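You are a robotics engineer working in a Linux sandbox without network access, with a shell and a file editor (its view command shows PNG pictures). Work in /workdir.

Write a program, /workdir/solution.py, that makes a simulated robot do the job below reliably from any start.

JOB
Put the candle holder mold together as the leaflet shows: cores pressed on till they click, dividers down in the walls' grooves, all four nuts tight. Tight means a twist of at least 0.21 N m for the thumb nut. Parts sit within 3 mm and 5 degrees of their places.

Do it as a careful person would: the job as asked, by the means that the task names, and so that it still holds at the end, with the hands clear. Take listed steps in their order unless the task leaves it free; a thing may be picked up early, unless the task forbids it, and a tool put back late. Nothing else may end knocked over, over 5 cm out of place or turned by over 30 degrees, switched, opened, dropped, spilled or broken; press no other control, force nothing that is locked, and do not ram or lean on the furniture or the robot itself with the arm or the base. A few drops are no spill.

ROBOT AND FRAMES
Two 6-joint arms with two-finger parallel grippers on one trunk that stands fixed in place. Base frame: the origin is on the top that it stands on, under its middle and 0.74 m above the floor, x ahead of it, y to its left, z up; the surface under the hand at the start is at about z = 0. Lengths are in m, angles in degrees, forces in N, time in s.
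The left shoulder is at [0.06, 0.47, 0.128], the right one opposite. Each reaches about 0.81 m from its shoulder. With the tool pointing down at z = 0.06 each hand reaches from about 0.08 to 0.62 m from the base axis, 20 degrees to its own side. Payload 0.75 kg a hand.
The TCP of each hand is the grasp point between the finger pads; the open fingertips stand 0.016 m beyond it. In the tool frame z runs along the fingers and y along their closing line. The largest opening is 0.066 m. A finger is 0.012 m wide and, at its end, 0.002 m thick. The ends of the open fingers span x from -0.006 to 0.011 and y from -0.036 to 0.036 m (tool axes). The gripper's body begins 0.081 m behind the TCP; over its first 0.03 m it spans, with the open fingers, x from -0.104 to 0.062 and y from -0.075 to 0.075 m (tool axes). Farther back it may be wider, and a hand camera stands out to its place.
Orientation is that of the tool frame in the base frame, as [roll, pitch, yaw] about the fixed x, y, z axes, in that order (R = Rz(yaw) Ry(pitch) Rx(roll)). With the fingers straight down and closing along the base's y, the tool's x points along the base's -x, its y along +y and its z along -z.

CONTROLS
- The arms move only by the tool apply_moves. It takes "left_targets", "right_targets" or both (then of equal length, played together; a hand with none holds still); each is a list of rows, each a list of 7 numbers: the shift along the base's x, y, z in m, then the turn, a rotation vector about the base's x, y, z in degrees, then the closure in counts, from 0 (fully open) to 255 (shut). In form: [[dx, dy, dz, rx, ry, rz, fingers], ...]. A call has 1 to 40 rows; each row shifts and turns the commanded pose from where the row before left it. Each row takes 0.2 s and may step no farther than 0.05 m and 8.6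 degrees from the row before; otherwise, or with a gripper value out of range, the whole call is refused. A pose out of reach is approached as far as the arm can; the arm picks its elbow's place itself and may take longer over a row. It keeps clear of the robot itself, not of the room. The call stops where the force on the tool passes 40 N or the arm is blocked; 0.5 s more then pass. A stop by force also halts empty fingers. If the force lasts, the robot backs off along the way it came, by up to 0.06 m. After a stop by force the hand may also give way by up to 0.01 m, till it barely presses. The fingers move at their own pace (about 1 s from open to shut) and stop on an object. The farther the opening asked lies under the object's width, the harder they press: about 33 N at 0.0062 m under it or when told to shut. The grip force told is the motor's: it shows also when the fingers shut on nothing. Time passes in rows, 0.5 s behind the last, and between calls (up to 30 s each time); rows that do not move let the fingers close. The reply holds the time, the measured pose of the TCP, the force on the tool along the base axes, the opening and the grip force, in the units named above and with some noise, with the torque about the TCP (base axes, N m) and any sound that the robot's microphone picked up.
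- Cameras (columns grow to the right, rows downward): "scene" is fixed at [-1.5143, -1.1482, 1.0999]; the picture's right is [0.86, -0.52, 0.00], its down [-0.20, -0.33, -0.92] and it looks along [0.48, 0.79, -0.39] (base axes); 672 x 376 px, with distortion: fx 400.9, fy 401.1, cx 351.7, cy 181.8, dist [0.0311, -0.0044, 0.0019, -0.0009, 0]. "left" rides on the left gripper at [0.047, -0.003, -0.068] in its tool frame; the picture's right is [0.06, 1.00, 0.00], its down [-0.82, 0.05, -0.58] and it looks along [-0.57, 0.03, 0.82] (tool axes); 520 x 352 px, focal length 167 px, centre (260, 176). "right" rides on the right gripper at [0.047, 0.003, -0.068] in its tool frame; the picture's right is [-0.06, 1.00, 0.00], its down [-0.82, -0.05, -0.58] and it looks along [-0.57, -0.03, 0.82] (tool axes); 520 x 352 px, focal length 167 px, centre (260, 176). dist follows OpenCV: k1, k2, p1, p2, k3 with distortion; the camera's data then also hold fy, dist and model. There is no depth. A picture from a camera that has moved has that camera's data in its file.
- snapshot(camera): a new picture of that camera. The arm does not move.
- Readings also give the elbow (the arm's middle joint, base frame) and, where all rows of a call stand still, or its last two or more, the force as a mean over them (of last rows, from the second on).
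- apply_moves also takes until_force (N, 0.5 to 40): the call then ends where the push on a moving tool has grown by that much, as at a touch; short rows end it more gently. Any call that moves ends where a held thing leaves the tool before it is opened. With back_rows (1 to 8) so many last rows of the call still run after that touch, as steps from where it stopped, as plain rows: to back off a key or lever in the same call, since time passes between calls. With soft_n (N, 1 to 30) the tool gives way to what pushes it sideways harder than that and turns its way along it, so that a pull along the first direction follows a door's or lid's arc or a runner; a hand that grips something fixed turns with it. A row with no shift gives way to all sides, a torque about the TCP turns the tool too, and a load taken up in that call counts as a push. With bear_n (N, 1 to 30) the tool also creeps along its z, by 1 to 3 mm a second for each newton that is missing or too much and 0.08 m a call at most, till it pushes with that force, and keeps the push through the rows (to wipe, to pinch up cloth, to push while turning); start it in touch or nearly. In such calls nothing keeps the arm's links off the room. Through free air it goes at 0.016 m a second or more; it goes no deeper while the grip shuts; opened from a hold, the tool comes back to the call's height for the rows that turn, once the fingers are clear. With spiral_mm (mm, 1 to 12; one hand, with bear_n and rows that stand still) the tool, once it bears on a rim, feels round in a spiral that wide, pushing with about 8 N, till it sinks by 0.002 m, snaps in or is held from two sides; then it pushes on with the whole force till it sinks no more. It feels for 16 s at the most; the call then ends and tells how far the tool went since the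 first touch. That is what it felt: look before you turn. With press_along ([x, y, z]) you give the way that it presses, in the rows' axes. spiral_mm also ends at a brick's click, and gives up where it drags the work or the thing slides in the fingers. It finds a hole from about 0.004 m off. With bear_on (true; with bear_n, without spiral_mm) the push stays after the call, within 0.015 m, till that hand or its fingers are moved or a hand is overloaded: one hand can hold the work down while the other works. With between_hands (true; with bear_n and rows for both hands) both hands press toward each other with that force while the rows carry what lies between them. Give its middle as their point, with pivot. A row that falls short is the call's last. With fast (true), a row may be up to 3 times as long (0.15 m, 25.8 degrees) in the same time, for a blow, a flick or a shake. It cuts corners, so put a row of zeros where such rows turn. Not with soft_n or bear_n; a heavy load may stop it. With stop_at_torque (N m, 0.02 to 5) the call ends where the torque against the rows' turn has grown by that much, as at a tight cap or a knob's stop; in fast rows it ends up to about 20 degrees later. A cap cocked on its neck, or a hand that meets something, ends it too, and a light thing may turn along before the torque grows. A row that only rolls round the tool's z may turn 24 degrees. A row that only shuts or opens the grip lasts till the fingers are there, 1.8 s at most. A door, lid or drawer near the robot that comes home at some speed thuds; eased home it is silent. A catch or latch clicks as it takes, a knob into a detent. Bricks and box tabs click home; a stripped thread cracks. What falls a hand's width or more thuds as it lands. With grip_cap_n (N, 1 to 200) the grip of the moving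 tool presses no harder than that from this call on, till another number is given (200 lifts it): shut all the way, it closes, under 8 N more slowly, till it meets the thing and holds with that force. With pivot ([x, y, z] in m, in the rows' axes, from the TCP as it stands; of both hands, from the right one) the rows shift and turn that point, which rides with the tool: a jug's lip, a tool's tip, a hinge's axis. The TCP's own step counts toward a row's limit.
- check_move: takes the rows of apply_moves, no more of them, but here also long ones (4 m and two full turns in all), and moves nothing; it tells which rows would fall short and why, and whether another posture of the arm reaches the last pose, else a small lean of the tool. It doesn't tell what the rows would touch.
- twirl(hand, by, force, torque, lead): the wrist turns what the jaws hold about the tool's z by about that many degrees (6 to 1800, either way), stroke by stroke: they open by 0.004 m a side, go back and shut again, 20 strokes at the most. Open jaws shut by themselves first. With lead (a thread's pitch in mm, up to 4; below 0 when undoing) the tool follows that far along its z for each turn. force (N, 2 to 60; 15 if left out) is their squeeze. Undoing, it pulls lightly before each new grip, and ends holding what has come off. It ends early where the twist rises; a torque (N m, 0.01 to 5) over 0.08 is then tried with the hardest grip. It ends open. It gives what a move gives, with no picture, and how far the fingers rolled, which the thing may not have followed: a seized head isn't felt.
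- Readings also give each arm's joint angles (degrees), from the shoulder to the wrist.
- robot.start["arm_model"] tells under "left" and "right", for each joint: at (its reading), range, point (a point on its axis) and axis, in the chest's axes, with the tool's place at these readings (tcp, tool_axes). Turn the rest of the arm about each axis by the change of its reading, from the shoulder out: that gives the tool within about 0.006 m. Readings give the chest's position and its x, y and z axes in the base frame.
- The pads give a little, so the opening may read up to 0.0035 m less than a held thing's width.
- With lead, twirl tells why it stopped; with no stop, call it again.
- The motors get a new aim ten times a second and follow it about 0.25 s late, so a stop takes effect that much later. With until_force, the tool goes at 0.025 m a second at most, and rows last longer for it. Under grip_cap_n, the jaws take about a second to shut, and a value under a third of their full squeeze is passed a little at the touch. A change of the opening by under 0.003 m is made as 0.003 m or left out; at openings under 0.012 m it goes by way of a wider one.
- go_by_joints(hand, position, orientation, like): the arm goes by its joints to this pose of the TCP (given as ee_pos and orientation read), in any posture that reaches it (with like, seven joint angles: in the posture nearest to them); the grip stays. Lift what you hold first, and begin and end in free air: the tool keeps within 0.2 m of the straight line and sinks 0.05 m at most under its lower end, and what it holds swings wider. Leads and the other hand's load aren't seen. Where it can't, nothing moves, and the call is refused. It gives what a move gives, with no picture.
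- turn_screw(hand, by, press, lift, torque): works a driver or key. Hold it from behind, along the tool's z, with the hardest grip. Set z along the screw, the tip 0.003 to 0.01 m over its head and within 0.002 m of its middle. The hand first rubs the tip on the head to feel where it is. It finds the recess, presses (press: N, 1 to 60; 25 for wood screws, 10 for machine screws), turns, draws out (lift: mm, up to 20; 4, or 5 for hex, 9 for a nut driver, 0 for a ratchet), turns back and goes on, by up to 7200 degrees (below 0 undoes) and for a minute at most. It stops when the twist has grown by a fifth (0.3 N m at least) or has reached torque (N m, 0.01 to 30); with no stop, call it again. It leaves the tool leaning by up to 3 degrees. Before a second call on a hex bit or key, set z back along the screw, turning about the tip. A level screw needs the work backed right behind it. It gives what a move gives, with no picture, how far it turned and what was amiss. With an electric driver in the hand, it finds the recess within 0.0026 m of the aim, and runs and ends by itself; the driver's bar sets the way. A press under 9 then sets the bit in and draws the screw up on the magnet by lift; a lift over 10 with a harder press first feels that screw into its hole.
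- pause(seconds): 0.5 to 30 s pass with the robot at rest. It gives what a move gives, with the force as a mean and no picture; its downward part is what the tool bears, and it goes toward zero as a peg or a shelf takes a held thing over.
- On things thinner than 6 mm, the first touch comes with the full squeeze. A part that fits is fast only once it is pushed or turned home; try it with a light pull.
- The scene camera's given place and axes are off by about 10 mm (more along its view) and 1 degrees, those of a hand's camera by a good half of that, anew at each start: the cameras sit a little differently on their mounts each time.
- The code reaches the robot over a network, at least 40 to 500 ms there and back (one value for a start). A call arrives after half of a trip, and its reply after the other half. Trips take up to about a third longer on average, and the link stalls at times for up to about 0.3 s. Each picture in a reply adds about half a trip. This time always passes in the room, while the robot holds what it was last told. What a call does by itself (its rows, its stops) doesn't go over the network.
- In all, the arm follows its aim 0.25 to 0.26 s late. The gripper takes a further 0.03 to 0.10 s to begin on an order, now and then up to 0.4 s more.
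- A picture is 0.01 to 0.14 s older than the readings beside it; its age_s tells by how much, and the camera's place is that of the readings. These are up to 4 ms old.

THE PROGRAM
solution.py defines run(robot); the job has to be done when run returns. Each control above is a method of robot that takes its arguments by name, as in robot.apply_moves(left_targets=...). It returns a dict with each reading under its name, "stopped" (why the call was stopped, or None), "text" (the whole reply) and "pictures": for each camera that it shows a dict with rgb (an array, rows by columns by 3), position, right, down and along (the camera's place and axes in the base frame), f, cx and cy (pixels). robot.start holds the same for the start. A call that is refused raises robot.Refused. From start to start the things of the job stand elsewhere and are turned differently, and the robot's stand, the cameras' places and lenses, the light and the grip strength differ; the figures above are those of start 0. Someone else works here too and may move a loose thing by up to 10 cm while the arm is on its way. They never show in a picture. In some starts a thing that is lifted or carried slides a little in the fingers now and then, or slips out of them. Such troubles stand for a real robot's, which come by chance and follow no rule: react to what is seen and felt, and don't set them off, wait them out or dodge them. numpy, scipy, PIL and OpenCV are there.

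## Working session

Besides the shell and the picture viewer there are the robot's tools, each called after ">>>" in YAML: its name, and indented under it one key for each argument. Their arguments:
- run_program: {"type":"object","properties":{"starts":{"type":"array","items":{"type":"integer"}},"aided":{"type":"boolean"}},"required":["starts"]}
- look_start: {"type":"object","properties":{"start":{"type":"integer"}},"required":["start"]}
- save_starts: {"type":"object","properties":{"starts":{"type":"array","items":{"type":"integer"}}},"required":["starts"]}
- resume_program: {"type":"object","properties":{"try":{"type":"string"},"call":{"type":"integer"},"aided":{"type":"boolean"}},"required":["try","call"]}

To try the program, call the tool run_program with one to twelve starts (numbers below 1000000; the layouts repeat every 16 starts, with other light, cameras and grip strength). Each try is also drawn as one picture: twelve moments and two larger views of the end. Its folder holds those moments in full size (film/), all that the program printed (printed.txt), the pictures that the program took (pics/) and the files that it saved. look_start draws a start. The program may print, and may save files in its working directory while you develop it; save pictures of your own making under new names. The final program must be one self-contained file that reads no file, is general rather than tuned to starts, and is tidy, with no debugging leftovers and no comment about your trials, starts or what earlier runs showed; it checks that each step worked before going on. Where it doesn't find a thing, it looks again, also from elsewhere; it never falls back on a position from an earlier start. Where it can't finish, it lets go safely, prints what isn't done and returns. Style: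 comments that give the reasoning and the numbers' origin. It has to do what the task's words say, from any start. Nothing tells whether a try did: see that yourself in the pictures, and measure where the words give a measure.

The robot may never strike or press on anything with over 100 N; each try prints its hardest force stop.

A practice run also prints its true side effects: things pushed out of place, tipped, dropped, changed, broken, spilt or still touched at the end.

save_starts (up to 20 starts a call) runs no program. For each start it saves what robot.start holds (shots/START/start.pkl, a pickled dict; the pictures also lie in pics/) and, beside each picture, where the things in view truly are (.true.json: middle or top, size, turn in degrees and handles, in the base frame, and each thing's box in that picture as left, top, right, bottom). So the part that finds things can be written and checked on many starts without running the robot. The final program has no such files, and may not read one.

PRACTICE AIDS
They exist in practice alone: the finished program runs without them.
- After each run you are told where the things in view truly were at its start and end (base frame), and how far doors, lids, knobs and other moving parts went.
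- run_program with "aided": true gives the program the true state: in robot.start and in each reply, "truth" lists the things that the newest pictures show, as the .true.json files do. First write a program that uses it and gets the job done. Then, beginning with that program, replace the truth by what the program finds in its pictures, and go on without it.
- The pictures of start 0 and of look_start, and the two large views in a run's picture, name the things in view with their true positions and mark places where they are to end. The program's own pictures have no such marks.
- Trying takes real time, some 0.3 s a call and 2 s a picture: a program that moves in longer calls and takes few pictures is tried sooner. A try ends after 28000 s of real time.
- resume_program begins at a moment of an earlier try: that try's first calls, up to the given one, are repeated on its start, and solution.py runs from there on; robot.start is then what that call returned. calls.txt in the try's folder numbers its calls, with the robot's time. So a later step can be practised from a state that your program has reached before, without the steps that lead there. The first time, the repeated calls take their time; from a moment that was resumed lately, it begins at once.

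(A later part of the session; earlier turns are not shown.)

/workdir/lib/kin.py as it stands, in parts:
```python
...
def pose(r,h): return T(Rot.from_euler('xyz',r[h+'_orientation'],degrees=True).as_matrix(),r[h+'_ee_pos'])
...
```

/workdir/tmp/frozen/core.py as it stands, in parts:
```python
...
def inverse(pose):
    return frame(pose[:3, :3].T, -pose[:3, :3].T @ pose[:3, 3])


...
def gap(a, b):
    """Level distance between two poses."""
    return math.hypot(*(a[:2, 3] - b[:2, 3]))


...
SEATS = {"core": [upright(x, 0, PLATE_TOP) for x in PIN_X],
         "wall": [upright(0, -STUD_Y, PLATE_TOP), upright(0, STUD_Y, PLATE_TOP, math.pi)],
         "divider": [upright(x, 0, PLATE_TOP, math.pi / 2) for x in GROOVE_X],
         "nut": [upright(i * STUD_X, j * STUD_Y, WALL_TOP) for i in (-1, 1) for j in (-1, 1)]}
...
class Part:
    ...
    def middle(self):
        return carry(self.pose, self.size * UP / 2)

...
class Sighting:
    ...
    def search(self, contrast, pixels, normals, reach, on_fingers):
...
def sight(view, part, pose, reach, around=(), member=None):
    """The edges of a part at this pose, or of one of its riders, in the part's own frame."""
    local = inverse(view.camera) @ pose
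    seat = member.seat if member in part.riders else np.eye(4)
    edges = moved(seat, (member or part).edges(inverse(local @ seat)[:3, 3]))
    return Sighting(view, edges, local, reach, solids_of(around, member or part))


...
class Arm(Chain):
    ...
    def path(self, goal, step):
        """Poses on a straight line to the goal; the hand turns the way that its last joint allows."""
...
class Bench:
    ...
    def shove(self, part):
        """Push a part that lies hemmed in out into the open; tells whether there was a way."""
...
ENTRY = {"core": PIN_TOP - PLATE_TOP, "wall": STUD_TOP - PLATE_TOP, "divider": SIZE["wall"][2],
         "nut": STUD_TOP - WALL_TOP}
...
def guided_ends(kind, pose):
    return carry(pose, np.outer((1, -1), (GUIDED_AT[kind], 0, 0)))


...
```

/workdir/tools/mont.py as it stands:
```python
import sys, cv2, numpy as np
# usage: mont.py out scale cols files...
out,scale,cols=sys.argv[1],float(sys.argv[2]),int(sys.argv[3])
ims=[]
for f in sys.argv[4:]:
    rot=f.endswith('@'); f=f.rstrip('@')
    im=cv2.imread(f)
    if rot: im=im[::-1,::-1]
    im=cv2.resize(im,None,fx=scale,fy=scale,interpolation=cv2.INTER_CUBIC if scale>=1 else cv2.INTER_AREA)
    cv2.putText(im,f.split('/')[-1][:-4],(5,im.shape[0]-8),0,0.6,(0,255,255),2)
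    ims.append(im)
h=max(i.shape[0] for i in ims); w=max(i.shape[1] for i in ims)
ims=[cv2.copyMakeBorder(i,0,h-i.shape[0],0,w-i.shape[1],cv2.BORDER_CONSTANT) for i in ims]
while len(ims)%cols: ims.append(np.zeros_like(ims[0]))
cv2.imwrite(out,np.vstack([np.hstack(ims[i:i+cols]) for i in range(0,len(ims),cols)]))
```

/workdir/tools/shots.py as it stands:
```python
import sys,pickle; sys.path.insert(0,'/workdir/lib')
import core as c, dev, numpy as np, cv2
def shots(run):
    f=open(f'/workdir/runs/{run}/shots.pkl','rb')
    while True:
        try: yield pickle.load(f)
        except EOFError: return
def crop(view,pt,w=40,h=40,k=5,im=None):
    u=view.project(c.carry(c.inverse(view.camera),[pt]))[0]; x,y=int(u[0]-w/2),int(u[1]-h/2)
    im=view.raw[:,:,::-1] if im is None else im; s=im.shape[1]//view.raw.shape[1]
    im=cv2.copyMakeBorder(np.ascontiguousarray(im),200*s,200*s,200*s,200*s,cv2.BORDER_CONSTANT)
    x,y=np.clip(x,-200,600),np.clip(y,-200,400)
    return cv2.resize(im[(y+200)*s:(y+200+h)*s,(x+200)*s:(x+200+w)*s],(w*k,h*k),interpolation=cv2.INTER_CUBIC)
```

>>> run_program:
  starts: [92,93,94,95,96,97,98,99]
  aided: true

```text
start 92: the program ran to its end; ended at 2770 s after 1130 calls; force stops 0; side effects: none; picture: runs/032_start92/film.png
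truly, at the start (base frame, m): mold base plate middle [0.28, 0.026, 0.038], turned -90.0 degrees; grooved mold wall middle [0.267, 0.247, 0.02], turned 168.0 degrees; grooved mold wall middle [0.345, 0.398, 0.02], turned -175.0 degrees; mold divider middle [0.221, -0.205, 0.026], turned -90.0 degrees; mold divider middle [0.257, -0.205, 0.026], turned -90.0 degrees; mold divider middle [0.293, -0.205, 0.026], turned -90.0 degrees; mold divider middle [0.329, -0.205, 0.026], turned -90.0 degrees; round mold core middle [0.387, 0.156, 0.009], turned -87.0 degrees; round mold core middle [0.406, -0.129, 0.009], turned -30.0 degrees; round mold core middle [0.391, -0.053, 0.009], turned 69.0 degrees; thumb nut middle [0.165, 0.017, 0.007], turned 116.0 degrees; thumb nut middle [0.406, -0.202, 0.007], turned -109.0 degrees; thumb nut middle [0.178, -0.327, 0.007], turned -112.0 degrees; thumb nut middle [0.299, -0.314, 0.007], turned 23.0 degrees; large mixing cup middle [0.57, -0.44, 0.054], turned 131.0 degrees; large mixing cup middle [0.62, -0.36, 0.054], turned -86.0 degrees
truly, at the end (base frame, m): mold base plate middle [0.28, 0.026, 0.038], turned -90.0 degrees; grooved mold wall middle [0.237, 0.025, 0.037], turned -90.0 degrees; grooved mold wall middle [0.323, 0.026, 0.037], turned 90.0 degrees; mold divider middle [0.405, -0.106, 0.02], turned -91.0 degrees; mold divider middle [0.263, 0.243, 0.02], turned -45.0 degrees; mold divider middle [0.156, 0.104, 0.02], turned 90.0 degrees; mold divider middle [0.156, -0.07, 0.02], turned -90.0 degrees; round mold core middle [0.28, 0.026, 0.026], turned -17.0 degrees; round mold core middle [0.28, -0.043, 0.026], turned -51.0 degrees; round mold core middle [0.279, 0.095, 0.026], turned 7.0 degrees; thumb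 nut middle [0.165, 0.017, 0.007], turned 116.0 degrees; thumb nut middle [0.406, -0.202, 0.007], turned -109.0 degrees; thumb nut middle [0.236, 0.149, 0.071], turned -23.0 degrees; thumb nut middle [0.292, -0.075, 0.024], turned 164.0 degrees; poured mosaic piece middle [0.21, 0.504, 0.008], turned -120.0 degrees; poured mosaic piece middle [0.316, 0.506, 0.008], turned -75.0 degrees
Not done: 4 divider(s) not fitted, 3 nut(s) not fitted.  Last trouble: no divider is in sight that a hand could bring to its place.

start 93: the program ran to its end; ended at 2189 s after 825 calls; force stops 0; side effects: none; picture: runs/032_start93/film.png
truly, at the start (base frame, m): mold base plate middle [0.229, -0.04, 0.038], turned -136.0 degrees; grooved mold wall middle [0.283, 0.155, 0.02], turned 0.0 degrees; grooved mold wall middle [0.291, 0.277, 0.02], turned -170.0 degrees; mold divider middle [0.271, -0.255, 0.026], turned -90.0 degrees; mold divider middle [0.307, -0.255, 0.026], turned -90.0 degrees; mold divider middle [0.343, -0.255, 0.026], turned -90.0 degrees; mold divider middle [0.379, -0.255, 0.026], turned -90.0 degrees; round mold core middle [0.418, 0.364, 0.009], turned 5.0 degrees; round mold core middle [0.487, -0.129, 0.009], turned -101.0 degrees; round mold core middle [0.47, 0.022, 0.009], turned -107.0 degrees; thumb nut middle [0.495, -0.232, 0.007], turned 122.0 degrees; thumb nut middle [0.427, -0.267, 0.007], turned -125.0 degrees; thumb nut middle [0.251, -0.395, 0.007], turned -71.0 degrees; thumb nut middle [0.506, -0.297, 0.007], turned 148.0 degrees; poured mosaic piece middle [0.366, 0.456, 0.008], turned -75.0 degrees; poured mosaic piece middle [0.463, 0.456, 0.008], turned -140.0 degrees
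truly, at the end (base frame, m): mold base plate middle [0.227, -0.037, 0.038], turned -135.0 degrees; grooved mold wall middle [0.198, -0.006, 0.037], turned -135.0 degrees; grooved mold wall middle [0.258, -0.067, 0.037], turned 45.0 degrees; mold divider middle [0.118, -0.212, 0.02], turned -45.0 degrees; mold divider middle [0.307, -0.255, 0.026], turned -90.0 degrees; mold divider middle [0.343, -0.255, 0.026], turned -90.0 degrees; mold divider middle [0.209, -0.042, 0.039], turned -131.0 degrees; round mold core middle [0.276, 0.011, 0.026], turned -5.0 degrees; round mold core middle [0.227, -0.037, 0.026], turned 156.0 degrees; round mold core middle [0.178, -0.086, 0.026], turned 56.0 degrees; thumb nut middle [0.251, -0.395, 0.007], turned -71.0 degrees; thumb nut middle [0.506, -0.297, 0.007], turned 148.0 degrees; poured mosaic piece middle [0.26, 0.454, 0.008], turned -120.0 degrees; poured mosaic piece middle [0.366, 0.456, 0.008], turned -75.0 degrees; poured mosaic piece middle [0.26, 0.555, 0.008], turned -20.0 degrees; poured mosaic piece middle [0.367, 0.557, 0.008], turned -50.0 degrees
Not done: 4 divider(s) not fitted, 4 nut(s) not fitted.  Last trouble: None.

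start 94: the program ran to its end; ended at 3173 s after 1128 calls; force stops 0; side effects: none; picture: runs/032_start94/film.png
truly, at the start (base frame, m): mold base plate middle [0.247, 0.062, 0.038], turned -22.0 degrees; grooved mold wall middle [0.357, 0.208, 0.02], turned -178.0 degrees; grooved mold wall middle [0.478, 0.332, 0.02], turned -12.0 degrees; mold divider middle [0.271, -0.255, 0.026], turned -90.0 degrees; mold divider middle [0.307, -0.255, 0.026], turned -90.0 degrees; mold divider middle [0.343, -0.255, 0.026], turned -90.0 degrees; mold divider middle [0.379, -0.255, 0.026], turned -90.0 degrees; round mold core middle [0.307, -0.152, 0.009], turned 72.0 degrees; round mold core middle [0.454, -0.034, 0.009], turned 52.0 degrees; round mold core middle [0.375, -0.133, 0.009], turned -174.0 degrees; thumb nut middle [0.493, -0.31, 0.007], turned 152.0 degrees; thumb nut middle [0.368, -0.356, 0.007], turned -26.0 degrees; thumb nut middle [0.158, -0.199, 0.007], turned 105.0 degrees; thumb nut middle [0.231, -0.119, 0.007], turned -169.0 degrees; poured mosaic piece middle [0.366, 0.456, 0.008], turned -75.0 degrees; poured mosaic piece middle [0.463, 0.456, 0.008], turned -140.0 degrees
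truly, at the end (base frame, m): mold base plate middle [0.246, 0.062, 0.038], turned -22.0 degrees; grooved mold wall middle [0.262, 0.102, 0.037], turned 158.0 degrees; grooved mold wall middle [0.229, 0.022, 0.037], turned -22.0 degrees; mold divider middle [0.341, 0.024, 0.037], turned -112.0 degrees; mold divider middle [0.214, 0.076, 0.037], turned -112.0 degrees; mold divider middle [0.15, 0.102, 0.037], turned -112.0 degrees; mold divider middle [0.278, 0.05, 0.037], turned -112.0 degrees; round mold core middle [0.31, 0.036, 0.026], turned -72.0 degrees; round mold core middle [0.182, 0.088, 0.026], turned 149.0 degrees; round mold core middle [0.246, 0.062, 0.026], turned 55.0 degrees; thumb nut middle [0.377, 0.054, 0.071], turned -137.0 degrees; thumb nut middle [0.147, 0.148, 0.071], turned 74.0 degrees; thumb nut middle [0.345, -0.024, 0.071], turned -177.0 degrees; thumb nut middle [0.115, 0.069, 0.071], turned -14.0 degrees; poured mosaic piece middle [0.26, 0.454, 0.008], turned -120.0 degrees; poured mosaic piece middle [0.366, 0.456, 0.008], turned -75.0 degrees
The mold is together, and all four nuts are tight.

start 95: the program ran to its end; ended at 2319 s after 904 calls; force stops 0; side effects: none; picture: runs/032_start95/film.png
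truly, at the start (base frame, m): mold base plate middle [0.34, 0.03, 0.038], turned -90.0 degrees; grooved mold wall middle [0.276, 0.254, 0.02], turned 165.0 degrees; grooved mold wall middle [0.514, 0.36, 0.02], turned -7.0 degrees; mold divider middle [0.271, -0.205, 0.026], turned -90.0 degrees; mold divider middle [0.307, -0.205, 0.026], turned -90.0 degrees; mold divider middle [0.343, -0.205, 0.026], turned -90.0 degrees; mold divider middle [0.379, -0.205, 0.026], turned -90.0 degrees; round mold core middle [0.467, -0.05, 0.009], turned 86.0 degrees; round mold core middle [0.454, 0.138, 0.009], turned -52.0 degrees; round mold core middle [0.22, 0.068, 0.009], turned -146.0 degrees; thumb nut middle [0.102, -0.126, 0.007], turned 128.0 degrees; thumb nut middle [0.55, -0.258, 0.007], turned 38.0 degrees; thumb nut middle [0.305, -0.374, 0.007], turned 97.0 degrees; thumb nut middle [0.208, -0.102, 0.007], turned -100.0 degrees; large mixing cup middle [0.62, -0.44, 0.054], turned 131.0 degrees; leaflet middle [0.615, 0.082, 0.133], turned -90.0 degrees
truly, at the end (base frame, m): mold base plate middle [0.34, 0.03, 0.038], turned -90.0 degrees; grooved mold wall middle [0.383, 0.029, 0.037], turned 90.0 degrees; grooved mold wall middle [0.297, 0.03, 0.037], turned -90.0 degrees; mold divider middle [0.34, -0.073, 0.037], turned 0.0 degrees; mold divider middle [0.34, 0.064, 0.037], turned 0.0 degrees; mold divider middle [0.339, 0.133, 0.037], turned 180.0 degrees; mold divider middle [0.339, -0.005, 0.037], turned 179.0 degrees; round mold core middle [0.34, -0.039, 0.026], turned -143.0 degrees; round mold core middle [0.34, 0.03, 0.026], turned 44.0 degrees; round mold core middle [0.34, 0.099, 0.026], turned -139.0 degrees; thumb nut middle [0.382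, -0.094, 0.071], turned -38.0 degrees; thumb nut middle [0.382, 0.154, 0.071], turned -51.0 degrees; thumb nut middle [0.297, -0.094, 0.071], turned 165.0 degrees; thumb nut middle [0.297, 0.154, 0.071], turned 144.0 degrees; poured mosaic piece middle [0.26, 0.504, 0.008], turned -120.0 degrees; poured mosaic piece middle [0.366, 0.506, 0.008], turned -75.0 degrees
The mold is together, and all four nuts are tight.

start 96: the program ran to its end; ended at 2439 s after 929 calls; force stops 0; side effects: none; picture: runs/032_start96/film.png
truly, at the start (base frame, m): mold base plate middle [0.207, -0.013, 0.038], turned 108.0 degrees; grooved mold wall middle [0.295, 0.182, 0.02], turned -177.0 degrees; grooved mold wall middle [0.304, 0.31, 0.02], turned -5.0 degrees; mold divider middle [0.271, -0.255, 0.026], turned -90.0 degrees; mold divider middle [0.307, -0.255, 0.026], turned -90.0 degrees; mold divider middle [0.343, -0.255, 0.026], turned -90.0 degrees; mold divider middle [0.379, -0.255, 0.026], turned -90.0 degrees; round mold core middle [0.41, -0.001, 0.009], turned -30.0 degrees; round mold core middle [0.44, -0.092, 0.009], turned -66.0 degrees; round mold core middle [0.451, -0.343, 0.009], turned 169.0 degrees; thumb nut middle [0.422, -0.172, 0.007], turned -160.0 degrees; thumb nut middle [0.55, -0.283, 0.007], turned 177.0 degrees; thumb nut middle [0.487, -0.197, 0.007], turned 72.0 degrees; thumb nut middle [0.363, -0.325, 0.007], turned 110.0 degrees; poured mosaic piece middle [0.366, 0.456, 0.008], turned -75.0 degrees; poured mosaic piece middle [0.463, 0.456, 0.008], turned -140.0 degrees
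truly, at the end (base frame, m): 
Not done: 3 divider(s) not fitted, 2 nut(s) not fitted.  Last trouble: no divider is in sight that a hand could bring to its place.

start 97: the program ran to its end; ended at 2217 s after 814 calls; force stops 0; side effects: none; picture: runs/032_start97/film.png
truly, at the start (base frame, m): mold base plate middle [0.287, -0.069, 0.038], turned -87.0 degrees; grooved mold wall middle [0.205, 0.147, 0.02], turned -180.0 degrees; grooved mold wall middle [0.387, 0.281, 0.02], turned 174.0 degrees; mold divider middle [0.221, -0.305, 0.026], turned -90.0 degrees; mold divider middle [0.257, -0.305, 0.026], turned -90.0 degrees; mold divider middle [0.293, -0.305, 0.026], turned -90.0 degrees; mold divider middle [0.329, -0.305, 0.026], turned -90.0 degrees; round mold core middle [0.397, 0.072, 0.009], turned 11.0 degrees; round mold core middle [0.41, -0.193, 0.009], turned 99.0 degrees; round mold core middle [0.131, -0.225, 0.009], turned -131.0 degrees; thumb nut middle [0.498, -0.378, 0.007], turned -177.0 degrees; thumb nut middle [0.39, -0.479, 0.007], turned 174.0 degrees; thumb nut middle [0.331, -0.398, 0.007], turned -61.0 degrees; thumb nut middle [0.11, -0.344, 0.007], turned -104.0 degrees; poured mosaic piece middle [0.412, 0.508, 0.008], turned -55.0 degrees; poured mosaic piece middle [0.413, 0.406, 0.008], turned -140.0 degrees
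truly, at the end (base frame, m): mold base plate middle [0.287, -0.068, 0.038], turned -87.0 degrees; grooved mold wall middle [0.33, -0.065, 0.037], turned 93.0 degrees; grooved mold wall middle [0.244, -0.07, 0.037], turned -87.0 degrees; mold divider middle [0.283, 0.035, 0.037], turned -177.0 degrees; mold divider middle [0.288, -0.103, 0.037], turned -177.0 degrees; mold divider middle [0.284, -0.033, 0.037], turned 3.0 degrees; mold divider middle [0.293, -0.171, 0.037], turned -177.0 degrees; round mold core middle [0.283, 0.001, 0.026], turned -19.0 degrees; round mold core middle [0.29, -0.137, 0.026], turned 128.0 degrees; round mold core middle [0.287, -0.068, 0.026], turned -156.0 degrees; thumb nut middle [0.335, -0.19, 0.071], turned 116.0 degrees; thumb nut middle [0.238, 0.054, 0.071], turned 92.0 degrees; thumb nut middle [0.25, -0.194, 0.071], turned 14.0 degrees; thumb nut middle [0.323, 0.058, 0.071], turned 55.0 degrees; poured mosaic piece middle [0.21, 0.404, 0.008], turned -120.0 degrees; poured mosaic piece middle [0.316, 0.406, 0.008], turned -75.0 degrees
The mold is together, and all four nuts are tight.

start 98: the program ran to its end; ended at 2771 s after 1170 calls; force stops 0; side effects: none; picture: runs/032_start98/film.png
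truly, at the start (base frame, m): mold base plate middle [0.189, 0.044, 0.038], turned 80.0 degrees; grooved mold wall middle [0.339, 0.265, 0.02], turned 178.0 degrees; grooved mold wall middle [0.435, 0.343, 0.02], turned -1.0 degrees; mold divider middle [0.221, -0.205, 0.026], turned -90.0 degrees; mold divider middle [0.257, -0.205, 0.026], turned -90.0 degrees; mold divider middle [0.293, -0.205, 0.026], turned -90.0 degrees; mold divider middle [0.329, -0.205, 0.026], turned -90.0 degrees; round mold core middle [0.429, 0.422, 0.009], turned -136.0 degrees; round mold core middle [0.354, -0.067, 0.009], turned 105.0 degrees; round mold core middle [0.343, 0.205, 0.009], turned 74.0 degrees; thumb nut middle [0.42, 0.024, 0.007], turned 124.0 degrees; thumb nut middle [0.2, -0.283, 0.007], turned 71.0 degrees; thumb nut middle [0.444, -0.367, 0.007], turned 90.0 degrees; thumb nut middle [0.14, -0.188, 0.007], turned 177.0 degrees; leaflet middle [0.576, -0.004, 0.133], turned -90.0 degrees; large mixing cup middle [0.62, -0.36, 0.054], turned -86.0 degrees
truly, at the end (base frame, m): mold base plate middle [0.189, 0.044, 0.038], turned 79.0 degrees; grooved mold wall middle [0.232, 0.037, 0.037], turned 79.0 degrees; grooved mold wall middle [0.147, 0.052, 0.037], turned -101.0 degrees; mold divider middle [0.209, 0.146, 0.037], turned 170.0 degrees; mold divider middle [0.183, 0.011, 0.037], turned 170.0 degrees; mold divider middle [0.196, 0.078, 0.037], turned -10.0 degrees; mold divider middle [0.172, -0.058, 0.037], turned 169.0 degrees; round mold core middle [0.202, 0.112, 0.026], turned -75.0 degrees; round mold core middle [0.177, -0.024, 0.026], turned 139.0 degrees; round mold core middle [0.189, 0.044, 0.026], turned 75.0 degrees; thumb nut middle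 [0.209, -0.086, 0.071], turned 38.0 degrees; thumb nut middle [0.125, -0.07, 0.071], turned 92.0 degrees; thumb nut middle [0.254, 0.158, 0.071], turned -113.0 degrees; thumb nut middle [0.17, 0.174, 0.071], turned -20.0 degrees; poured mosaic piece middle [0.21, 0.504, 0.008], turned -120.0 degrees; poured mosaic piece middle [0.316, 0.506, 0.008], turned -75.0 degrees
The mold is together, and all four nuts are tight.

start 99: the program ran to its end; ended at 3128 s after 1210 calls; force stops 0; side effects: none; picture: runs/032_start99/film.png
truly, at the start (base frame, m): mold base plate middle [0.257, -0.045, 0.038], turned 99.0 degrees; grooved mold wall middle [0.323, 0.15, 0.02], turned 177.0 degrees; grooved mold wall middle [0.233, 0.314, 0.02], turned -149.0 degrees; mold divider middle [0.271, -0.255, 0.026], turned -90.0 degrees; mold divider middle [0.307, -0.255, 0.026], turned -90.0 degrees; mold divider middle [0.343, -0.255, 0.026], turned -90.0 degrees; mold divider middle [0.379, -0.255, 0.026], turned -90.0 degrees; round mold core middle [0.418, -0.04, 0.009], turned 60.0 degrees; round mold core middle [0.441, -0.269, 0.009], turned 36.0 degrees; round mold core middle [0.404, -0.116, 0.009], turned 13.0 degrees; thumb nut middle [0.517, -0.316, 0.007], turned 111.0 degrees; thumb nut middle [0.261, -0.458, 0.007], turned -155.0 degrees; thumb nut middle [0.445, -0.346, 0.007], turned 42.0 degrees; thumb nut middle [0.227, -0.329, 0.007], turned 136.0 degrees; leaflet middle [0.607, -0.04, 0.133], turned -85.0 degrees; large mixing cup middle [0.62, -0.49, 0.054], turned 131.0 degrees
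truly, at the end (base frame, m): 
Not done: 4 divider(s) not fitted, 3 nut(s) not fitted.  Last trouble: no divider is in sight that a hand could bring to its place.
```

```bash
cd /workdir; cat > tools/rec2.sh <<'EOF'
#!/bin/sh
# terse story of the recoveries
for r in "$@"; do echo "== $r"; grep -E "SLIP|TROUBLE|open_cell|fallen [a-z]|handover|shove [a-z]|FLIPPED|Trace|Error|check " $r/log.txt | grep -vE "TROUBLE slipped|shove.*None" | sed -E 's/ +/ /g; s/array//g; s/^\[([0-9]+)\]/\1/; s/plan [a-z]+ (left|right) handover.*/HO/; s/TROUBLE/T:/; s/plan divider - //; s/plan shove [a-z]+ ([0-9.]+).*/shove\1/; s/check ([a-z]).*/+\1/; s/\.[0-9]+ ?(,|\])/\1/g; s/[][()]//g; s/fallen [a-z]+ /F:/; s/True, /L /; s/False, /U /; s/, +/,/g; s/is in sight.*//; s/(SLIP [a-z]+).*/\1/' | cut -c1-60 | awk '/SLIP/{printf "\n"} {k=substr($0,index($0," ")); if(k!=p || k==" HO") printf "%s|",(k~/F:|SLIP|T:/?$0:k); p=k} END{print ""}' | cut -c1-${W:-700}; done
EOF
W=620 sh tools/rec2.sh runs/032_*; wc -l tmp/st1.txt; grep -E "UNSEEN|err.*[ [-]([5-9]|[1-9][0-9])\." tmp/st1.txt | cut -c1-170 | head -20
```

```text
== runs/032_start92
 +w|208 T: the wall does not go into its place| +w| +d|
360 SLIP divider|401 F:L 280,91,47,23,-7| open_cell 0.0345|454 F:L 280,92,47,23,-7| HO| +d|
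539 SLIP nut|580 F:U 278,16,41,1,3| +n|
606 SLIP nut|647 F:L 295,-58,41,42,-132| open_cell -0.1035|699 F:L 293,-71,32,1,-153| open_cell -0.0345|751 F:L 293,-71,31,0,-153| shove1.0|794 F:U 296,-88,23,0,-5| open_cell 0.0345|848 F:U 296,-88,23,2,6| open_cell 0.1035|902 F:U 296,-88,23,0,-3|902 T: no divider |939 F:U 296,-88,23,1,5| shove0.5|981 F:U 290,-73,23,1,-2|981 T: no divider |1018 F:U 290,-73,23,1,6|1018 T: no divider |1055 F:U 290,-73,23,1,2|1055 T: no divider |1092 F:U 290,-73,23,2,3|1092 T: no divider |1129 F:U 290,-73,23,1,5|1129 T: no divider |
== runs/032_start93
106 T: the core is not where it was| +w| +d|
268 SLIP divider|309 F:L 210,-40,38,27,-131| shove0.5|351 F:L 210,-40,39,27,-130| open_cell -0.1035|404 F:L 210,-40,39,27,-131| shove0.5|446 F:L 210,-40,38,27,-131| shove0.5|488 F:L 210,-40,38,27,-130| shove0.5|530 F:L 210,-40,39,27,-130| shove0.5|572 F:L 210,-40,38,28,-131| shove0.5|614 F:L 210,-40,39,27,-131| shove0.5|656 F:L 210,-40,39,27,-130| shove0.5|698 F:L 210,-40,38,27,-131| shove0.5|740 F:L 210,-40,39,27,-130| shove0.5|782 F:L 210,-40,39,27,-130| shove0.5|824 F:L 210,-40,38,27,-131|
== runs/032_start94
 +w| +d|
218 SLIP divider|259 F:U 325,27,48,58,68| shove0.5|302 F:None| +d|324 T: no divider |361 F:L 316,33,47,23,-113| shove1.0|403 F:U 324,27,48,60,68| open_cell -0.0345|456 F:U 288,164,26,38,135|459 T: the divider is not where it was|496 F:U 317,33,47,89,68| open_cell -0.1035|549 F:L 316,33,47,23,67| HO| +d|
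657 SLIP nut|698 F:L 264,49,48,8,67| shove1.0|741 F:U 245,57,41,1,1| +n| FLIPPED nut| HO| HO| +n|
826 SLIP nut|867 F:U 321,-22,0,44,-9| open_cell -0.1035|917 F:L 346,13,32,10,-84| HO| +d| +n|
992 SLIP nut|1034 F:U 246,57,42,1,0| +n| FLIPPED nut| HO| HO| +n|
== runs/032_start95
 +w| +d|
278 SLIP divider|319 F:L 333,-34,51,25,-41| HO| +d|
397 SLIP nut|439 F:U 327,-44,42,2,-1| open_cell -0.1035|491 F:U 327,-44,42,1,-5| +d| +n|
555 SLIP nut|596 F:L 331,-63,48,5,0| shove1.0|636 F:U 331,-43,41,1,0| +n| FLIPPED nut| HO| HO| +n|
722 SLIP nut|764 F:U 323,-34,42,1,2| open_cell -0.0345|816 F:U 323,-34,42,1,-2| +d| +n|
== runs/032_start96
 +w| +d|
194 SLIP divider|235 F:U 219,-48,34,2,60| +d|
306 SLIP nut|347 F:U 219,-19,41,1,1| open_cell -0.0345|399 F:U 219,-19,41,1,-5| +d| +n|
477 SLIP nut|519 F:U  240,-112,63,2,6| +n|
543 SLIP nut|584 F:U 231,-97,41,2,1| open_cell -0.0345|637 F:U 231,-97,41,2,2| open_cell 0.0345|690 F:U 231,-97,41,2,3| open_cell 0.1035|743 F:U 231,-97,41,2,-6|743 T: no divider |780 F:U 231,-97,41,2,0|780 T: no divider |817 F:U 231,-97,41,2,0|817 T: no divider |854 F:U 231,-97,41,2,-3|854 T: no divider |891 F:U 231,-97,41,2,0|891 T: no divider |928 F:U 231,-97,41,2,3|928 T: no divider |
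== runs/032_start97
 +w| +d|
194 SLIP divider|235 F:None| +d|283 T: no divider |320 F:None|320 T: no divider |357 F:U  289,-143,65,23,-3| +d|
386 SLIP nut|427 F:U 271,-57,41,2,-4| open_cell 0.0345|479 F:U 271,-57,41,1,4| +d| +n|
544 SLIP nut|585 F:L  288,-141,50,8,3| HO| +n|
641 SLIP nut|680 F:L 302,1,49,12,93| shove1.0|720 F:U 281,1,42,1,-3| +n| FLIPPED nut| HO| HO| +n|
== runs/032_start98
121 T: the left arm stopped: stopped in row 14 left hand: th| +w| +d|
267 SLIP divider|308 F:L 191,71,38,1,77| open_cell -0.0345|360 F:L 191,71,38,1,77| shove0.5|404 F:L 209,169,20,1,78| HO|440 T: the right arm stopped: stopped in row 33 right hand: |475 T: the right arm stopped: stopped in row 12 right hand: | +d|
618 SLIP nut|660 F:U 200,57,41,1,0| open_cell 0.0345|713 F:U 200,57,42,1,2| +d| +n|
781 SLIP nut|823 F:U 207,32,41,0,4| open_cell -0.0345|875 F:U 207,32,41,1,-6| +d| +n|948 T: the right arm stopped: stopped in row 9 right hand: t|987 F:L  453,-373,15,2,-118|995 T: the right arm stopped: stopped in row 6 right hand: t|1033 F:L  456,-373,15,3,-119| HO| +n| FLIPPED nut| HO| HO| +n|
== runs/032_start99
 +w| +d|
208 SLIP divider|249 F:L 245,13,38,3,98| shove0.5|292 F:L 229,82,21,2,103| HO|344 T: the left arm stopped: stopped in row 8 left hand: the| +d|
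465 SLIP nut|506 F:L 260,-66,48,5,10| shove1.0|548 F:U 256,-46,42,1,-2| open_cell -0.0345|600 F:U 256,-46,42,1,1| +d| +n|
663 SLIP nut|705 F:L 249,-91,47,22,-165| shove1.0|748 F:L 248,-90,46,58,-92| open_cell -0.0345|800 F:U 248,-77,24,2,1| open_cell 0.0345|852 F:U 248,-77,23,2,0| open_cell -0.1035|902 F:U 119,-0,16,1,45|912 F:U 248,-77,23,3,4| shove1.0|955 F:U 247,-77,24,2,1| open_cell 0.1035|1008 F:U 247,-77,23,1,-2|1008 T: no divider |1043 F:U 119,-0,16,1,45|1053 F:U 247,-77,24,2,1|1053 T: no divider |1090 F:U 247,-77,24,2,2|1090 T: no divider |1127 F:U 247,-77,23,2,1|1127 T: no divider |1162 F:U 119,-0,16,1,45|1172 F:U 247,-77,23,2,0|1172 T: no divider |1209 F:U 247,-77,24,2,-2|1209 T: no divider |
23 tmp/st1.txt
```

```bash
cd /workdir; grep -E "shove|TRUE div" runs/032_start93/log.txt | sed -E 's/ +/ /g; s/array//g' | cut -c1-150 | head -8; ls runs/032_start93/*shoved* | head -3; python3 tools/mont.py tmp/m.png 0.55 2 $(ls runs/032_start93/*shoved* | head -2); grep -E "TROUBLE the (left|right)" runs/032_start9[89]/log.txt | cut -c1-220; grep -B12 "TROUBLE the wall does not" runs/032_start92/log.txt | sed -E 's/ +/ /g' | cut -c1-130; grep landed runs/032_start92/log.txt | grep wall | sed -E 's/ +/ /g' | head -14
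```

```text
[309] TRUE divider [0.153, -0.11, 0.037] tilt 0 yaw -45.0
[309] TRUE divider [0.21, -0.042, 0.039] tilt 83 yaw -131.0
[309] plan shove divider 0.5 ('right', ([178.4 , -86.25, 53.19]), ([192.66, -65.71, 53.19]))
[313] shoved right tcp [193.5 -66.11 54.75] err [-0.83 0.4 -1.56] F [-0.1 -0.3 -0.1] op 14.0 t 686.3
[351] TRUE divider [0.153, -0.11, 0.037] tilt 0 yaw -45.0
[351] TRUE divider [0.21, -0.042, 0.039] tilt 83 yaw -131.0
[404] TRUE divider [0.209, -0.042, 0.039] tilt 83 yaw -131.0
[404] plan shove divider 0.5 ('right', ([178.51, -86.28, 53.66]), ([192.7 , -65.7 , 53.66]))
runs/032_start93/v0314_shoved.jpg
runs/032_start93/v0409_shoved.jpg
runs/032_start93/v0451_shoved.jpg
runs/032_start98/log.txt:[121] TROUBLE the left arm stopped: stopped in row 14 (left hand): the held thing left the tool; the commanded pose is now the measured one
runs/032_start98/log.txt:[440] TROUBLE the right arm stopped: stopped in row 33 (right hand): the held thing left the tool; the commanded pose is now the measured one
runs/032_start98/log.txt:[475] TROUBLE the right arm stopped: stopped in row 12 (right hand): the held thing left the tool; the commanded pose is now the measured one
runs/032_start98/log.txt:[948] TROUBLE the right arm stopped: stopped in row 9 (right hand): the held thing left the tool; the commanded pose is now the measured one
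runs/032_start98/log.txt:[995] TROUBLE the right arm stopped: stopped in row 6 (right hand): the held thing left the tool; the commanded pose is now the measured one
runs/032_start99/log.txt:[344] TROUBLE the left arm stopped: stopped in row 8 (left hand): the held thing left the tool; the commanded pose is now the measured one
[202] inhand wall [ 0.1 -0. -0.06] [-0.04 -0.05 -0. ] 96/103 sd [0.11 0.18 0.14] 
[202] locate plate [-0.21 -0.24 -0.57] [-0.04 0.12 -0.07] 121/124 sd [0.1 0.15 0.19] 
[202] est-truth (rel plate) [0.45 0.81 0.21] tilt 0 plate [0.28, 0.026, 0.038] -90.0
[202] seen [1. 1.05] -1.0
[205] inhand wall [ 0.06 -0. -0.05] [ 0.01 -0.04 0.01] 97/103 sd [0.11 0.18 0.14] 
[205] locate plate [ 0.22 0.28 -0.11] [-0.02 0.04 0.06] 121/124 sd [0.12 0.17 0.25] 
[205] est-truth (rel plate) [ 0.67 0.12 -0.39] tilt 0 plate [0.28, 0.026, 0.038] -90.0
[206] landed wall 9 aim [-2.01 -2.16] at [-1.24 -0.88] -2.3
[207] inhand wall [-0.04 0.01 0.02] [-0.01 0.01 0.01] 95/103 sd [0.11 0.18 0.14] 
[207] locate plate [ 0.04 -0.46 -0.85] [-0.05 0.09 0.03] 123/128 sd [0.1 0.15 0.19] 
[207] est-truth (rel plate) [-0.03 0.82 -0.03] tilt 0 plate [0.28, 0.026, 0.038] -90.0
[207] seen [-1.2 -1.29] -1.6
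[208] TROUBLE the wall does not go into its place
[135] landed wall 0 aim [0. 0.] at [0.32 0.4 ] -6.2
[159] landed wall 0 aim [0. 0.] at [1.12 0.79] -3.9
[166] landed wall 1 aim [-0.48 -0.16] at [0.66 0.83] -2.5
[171] landed wall 2 aim [-0.73 -0.27] at [-1.69 -0.21] -1.9
[176] landed wall 3 aim [-0.36 -0.12] at [0.51 0.85] 1.1
[181] landed wall 4 aim [-0.92 -0.99] at [0.76 0.34] 1.6
[186] landed wall 5 aim [0.37 0.87] at [1.64 1.92] 1.0
[191] landed wall 6 aim [-2.46 0.3 ] at [-1.32 0.45] -1.3
[196] landed wall 7 aim [ 0.51 -1.86] at [1.19 0.02] -0.8
[201] landed wall 8 aim [0.02 1.28] at [0.94 1.25] -1.5
[206] landed wall 9 aim [-2.01 -2.16] at [-1.24 -0.88] -2.3
[255] landed wall 0 aim [0. 0.] at [-0.77 -0.2 ] -4.2
```

View /workdir/tmp/m.png

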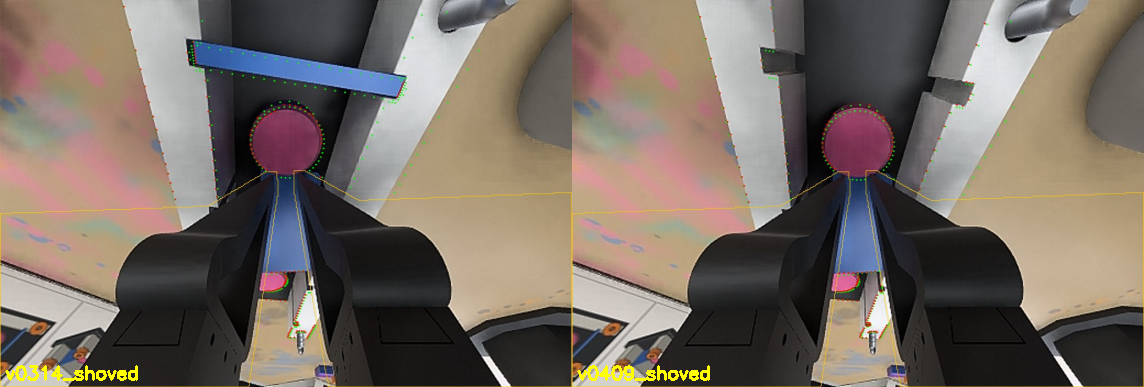

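```bash
cd /workdir; awk '/^\[1(5[0-9]|6[0-9]|7[0-7])\]/' runs/032_start92/log.txt | grep -vE "locate plate" | sed -E 's/ +/ /g; s/ sd .*//; s/ plate .*//' | cut -c1-120; python3 - <<'EOF'
import sys; sys.path.insert(0,'/workdir/tools')
from shots import *
from core import *
for n,tag,v,parts,part,truth in shots('032_start92'):
    if tag=='aim' and 150<n<200:
        pl=parts[0]; seat=min(SEATS['wall'],key=lambda s:gap(pl.pose@s,part.pose)); e=guided_ends('wall',inverse(pl.pose@seat)@part.pose)-[0,0,ENTRY['wall']]
        T=min([t for t in truth if dev.KIND.get(t['name'])=='wall'],key=lambda t:np.linalg.norm(t['centre']-part.middle())); P=[t for t in truth if dev.KIND.get(t['name'])=='plate'][0]
        print(n,(e*1e3).round(1).ravel(),'true',T['centre'],T['yaw'],T['tilt'],P['yaw'])
EOF
```

```text
[150] locate wall [ 0.4 -0.57 -0.62] [-0.01 -0.1 -0.1 ] 120/120
[152] at left tcp [262.95 247.38 38.87] err [-0.89 1.18 -1.48] F [ 1.2 -0.9 -0.5] op 40.3 t 342.5
[153] again left tcp [259.74 250.57 35.6 ] err [ 2.32 -2. 1.79] F [ 0.1 -0.1 -0.7] op 40.3 t 344.0
[154] shut left tcp [259.55 250.38 35.81] err [ 2.51 -1.81 1.58] F [ 0.9 -0.6 0.1] op 21.6 t 345.3
[156] inhand wall [-0.03 -1.7 -0.29] [-0.28 0.05 0.11] 96/103
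[156] est-truth (rel plate) [-0.44 0.62 0. ] tilt 1
[158] inhand wall [-0.06 -0.03 0.09] [-0.01 0.07 0.01] 97/103
[158] est-truth (rel plate) [-0.36 1.52 -0.17] tilt 0
[159] landed wall 0 aim [0. 0.] at [1.12 0.79] -3.9
[160] inhand wall [-0.01 -0.01 0.01] [-0.02 -0.02 -0. ] 95/103
[160] est-truth (rel plate) [-0.15 0.46 -0.26] tilt 0
[160] seen [1.21 0.39] -3.4
[162] inhand wall [-0.44 0.08 0.23] [0.01 0.8 0.05] 94/103
[162] est-truth (rel plate) [-0.35 0.49 0.95] tilt 0
[162] sunk 55.2 [1.09 0.33] [-3.6 8.8 15.7]
[165] inhand wall [ 0.02 -0.01 -0.08] [ 0.01 -0.05 -0.01] 99/103
[165] est-truth (rel plate) [-0.07 0.64 0.1 ] tilt 1
[166] landed wall 1 aim [-0.48 -0.16] at [0.66 0.83] -2.5
[167] inhand wall [-0.03 0.01 0.09] [-0.03 0.06 0.01] 96/103
[167] est-truth (rel plate) [0.69 0.73 0.5 ] tilt 0
[167] seen [0.87 0.4 ] -2.6
[170] inhand wall [ 0.02 -0.04 -0.01] [-0.03 -0.06 -0.02] 98/103
[170] est-truth (rel plate) [ 0.55 0.26 -0.36] tilt 0
[171] landed wall 2 aim [-0.73 -0.27] at [-1.69 -0.21] -1.9
[172] inhand wall [-0.01 0.04 -0.03] [0.04 0.04 0.03] 97/103
[172] est-truth (rel plate) [-0.31 0.21 0.68] tilt 0
[172] seen [-1.67 -0.69] -1.5
[175] inhand wall [ 0.01 -0.02 0.03] [-0.02 0.03 -0. ] 99/103
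[175] est-truth (rel plate) [ 0.34 0.33 -0.03] tilt 1
[176] landed wall 3 aim [-0.36 -0.12] at [0.51 0.85] 1.1
[177] inhand wall [-0. 0.02 0.01] [ 0.02 -0. -0. ] 97/103
[177] est-truth (rel plate) [-0.03 0.42 0.62] tilt 1
[177] seen [0.32 0.69] 1.7
156 [ 124.8   -3.5   21.8 -123.2   -2.3   23.3] true [0.235, 0.024, 0.118] -90.0 1 -90.0
158 [ 120.9    4.7   13.8 -127.1    5.8   15. ] true [0.243, 0.027, 0.11] -90.0 0 -90.0
160 [ 125.2    0.3   -3.4 -122.8    0.5   -4.1] true [0.238, 0.024, 0.092] -90.0 0 -90.0
162 [ 125.1    0.2   -3.3 -122.9    0.4   -3.7] true [0.238, 0.024, 0.091] -90.0 0 -90.0
165 [ 119.6    5.1    9.2 -128.4    5.8   12. ] true [0.243, 0.029, 0.106] -90.0 1 -90.0
167 [ 124.9    1.2   -2.6 -123.1   -0.4   -3.3] true [0.237, 0.024, 0.092] -89.0 0 -90.0
170 [ 124.4    6.    13.  -123.6    6.2   11.3] true [0.243, 0.025, 0.108] -90.0 0 -90.0
172 [ 122.3   -0.2   -1.5 -125.7   -1.2   -2. ] true [0.237, 0.027, 0.093] -89.0 0 -90.0
175 [ 119.     2.3   10.2 -129.     1.4   12.8] true [0.239, 0.03, 0.107] -89.0 1 -90.0
177 [ 124.3    0.7    1.7 -123.7    0.6   -1.4] true [0.238, 0.025, 0.095] -90.0 1 -90.0
180 [ 121.8    3.8   18.4 -126.2    4.3   16.3] true [0.241, 0.027, 0.113] -90.0 0 -90.0
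182 [ 124.9    0.3    1.5 -123.1   -0.    -1.9] true [0.237, 0.024, 0.095] -90.0 1 -90.0
185 [ 122.     6.4   15.6 -126.     6.9   14.9] true [0.244, 0.027, 0.111] -90.0 0 -90.0
187 [ 125.5    2.     1.2 -122.5    1.6   -2.1] true [0.239, 0.024, 0.095] -90.0 1 -90.0
190 [ 121.     6.3   19.  -127.     6.1   16.4] true [0.243, 0.029, 0.114] -90.0 1 -90.0
192 [ 122.5   -0.5   -0.7 -125.5    0.4   -2.9] true [0.237, 0.027, 0.094] -90.0 0 -90.0
195 [ 120.6    1.9   13.3 -127.4    3.6   14.4] true [0.24, 0.028, 0.11] -90.0 0 -90.0
197 [ 125.2   -0.9   -0.1 -122.8    0.2   -2.4] true [0.237, 0.024, 0.094] -90.0 0 -90.0
```

```bash
cd /workdir; cat > tools/attempts.py <<'EOF'
import sys,re,collections
H=collections.defaultdict(collections.Counter); T=collections.Counter()
for r in sys.argv[1:]:
    try: L=open(r+'/log.txt').read().splitlines()
    except OSError: continue
    last=None
    for l in L:
        m=re.search(r'landed (\w+) (\d+)',l)
        if m:
            k,a=m[1],int(m[2])
            if a==0 and last: H[last[0]][last[1]+1]+=1
            last=(k,a)
        m=re.search(r'TROUBLE (.*)',l)
        if m: T[re.sub(r'\d+|left|right','',m[1])[:75]]+=1
    if last: H[last[0]][last[1]+1]+=1
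for k,h in H.items(): print(k,sum(h.values()),sorted(h.items()))
for t,n in T.most_common(): print(n,t)
EOF
python3 tools/attempts.py runs/020_* runs/02[78]_* runs/03*; cat tmp/st1.txt | wc -l; pgrep -f t_stock; tail -3 tmp/st1.txt | cut -c1-200
```

```text
core 149 [(1, 105), (2, 29), (3, 10), (4, 1), (6, 3), (16, 1)]
wall 103 [(1, 83), (2, 14), (3, 3), (5, 1), (7, 1), (10, 1)]
divider 197 [(1, 136), (2, 38), (3, 9), (4, 4), (5, 1), (6, 3), (8, 2), (10, 3), (12, 1)]
nut 162 [(1, 137), (2, 18), (3, 2), (4, 1), (5, 1), (8, 2), (9, 1)]
114 slipped
79 no divider is in sight that a hand could bring to its place
16 the  arm stopped: stopped in row  ( hand): the held thing  the tool; the co
15 the mold is not where it was
10 the divider has not stayed in its place
8 the core is not where it was
7 no wall is in sight that a hand could bring to its place
6 the wall is not where it was
6 the  arm stopped: stopped in row  ( hand): the force on the tool changed by
6 the fingers did not close on the nut
4 the nut is not where it was
3 the divider does not go into its place
3 the divider is not where it was
3 the nut has not stayed in its place
2 the  arm stopped: stopped in row  ( hand): the force on the tool passed its
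2 no core is in sight that a hand could bring to its place
2 the core has not stayed in its place
2 no nut is in sight that a hand could bring to its place
1 the core does not go into its place
1 the nut does not stand where it was put
1 the wall does not go into its place
23
    glare = 2.0 if view.arm.dazzled else 1.25   # by how much the lit tops may overexpose
                   ^^^^^^^^^^^^^^^^
AttributeError: 'Arm' object has no attribute 'dazzled'
```

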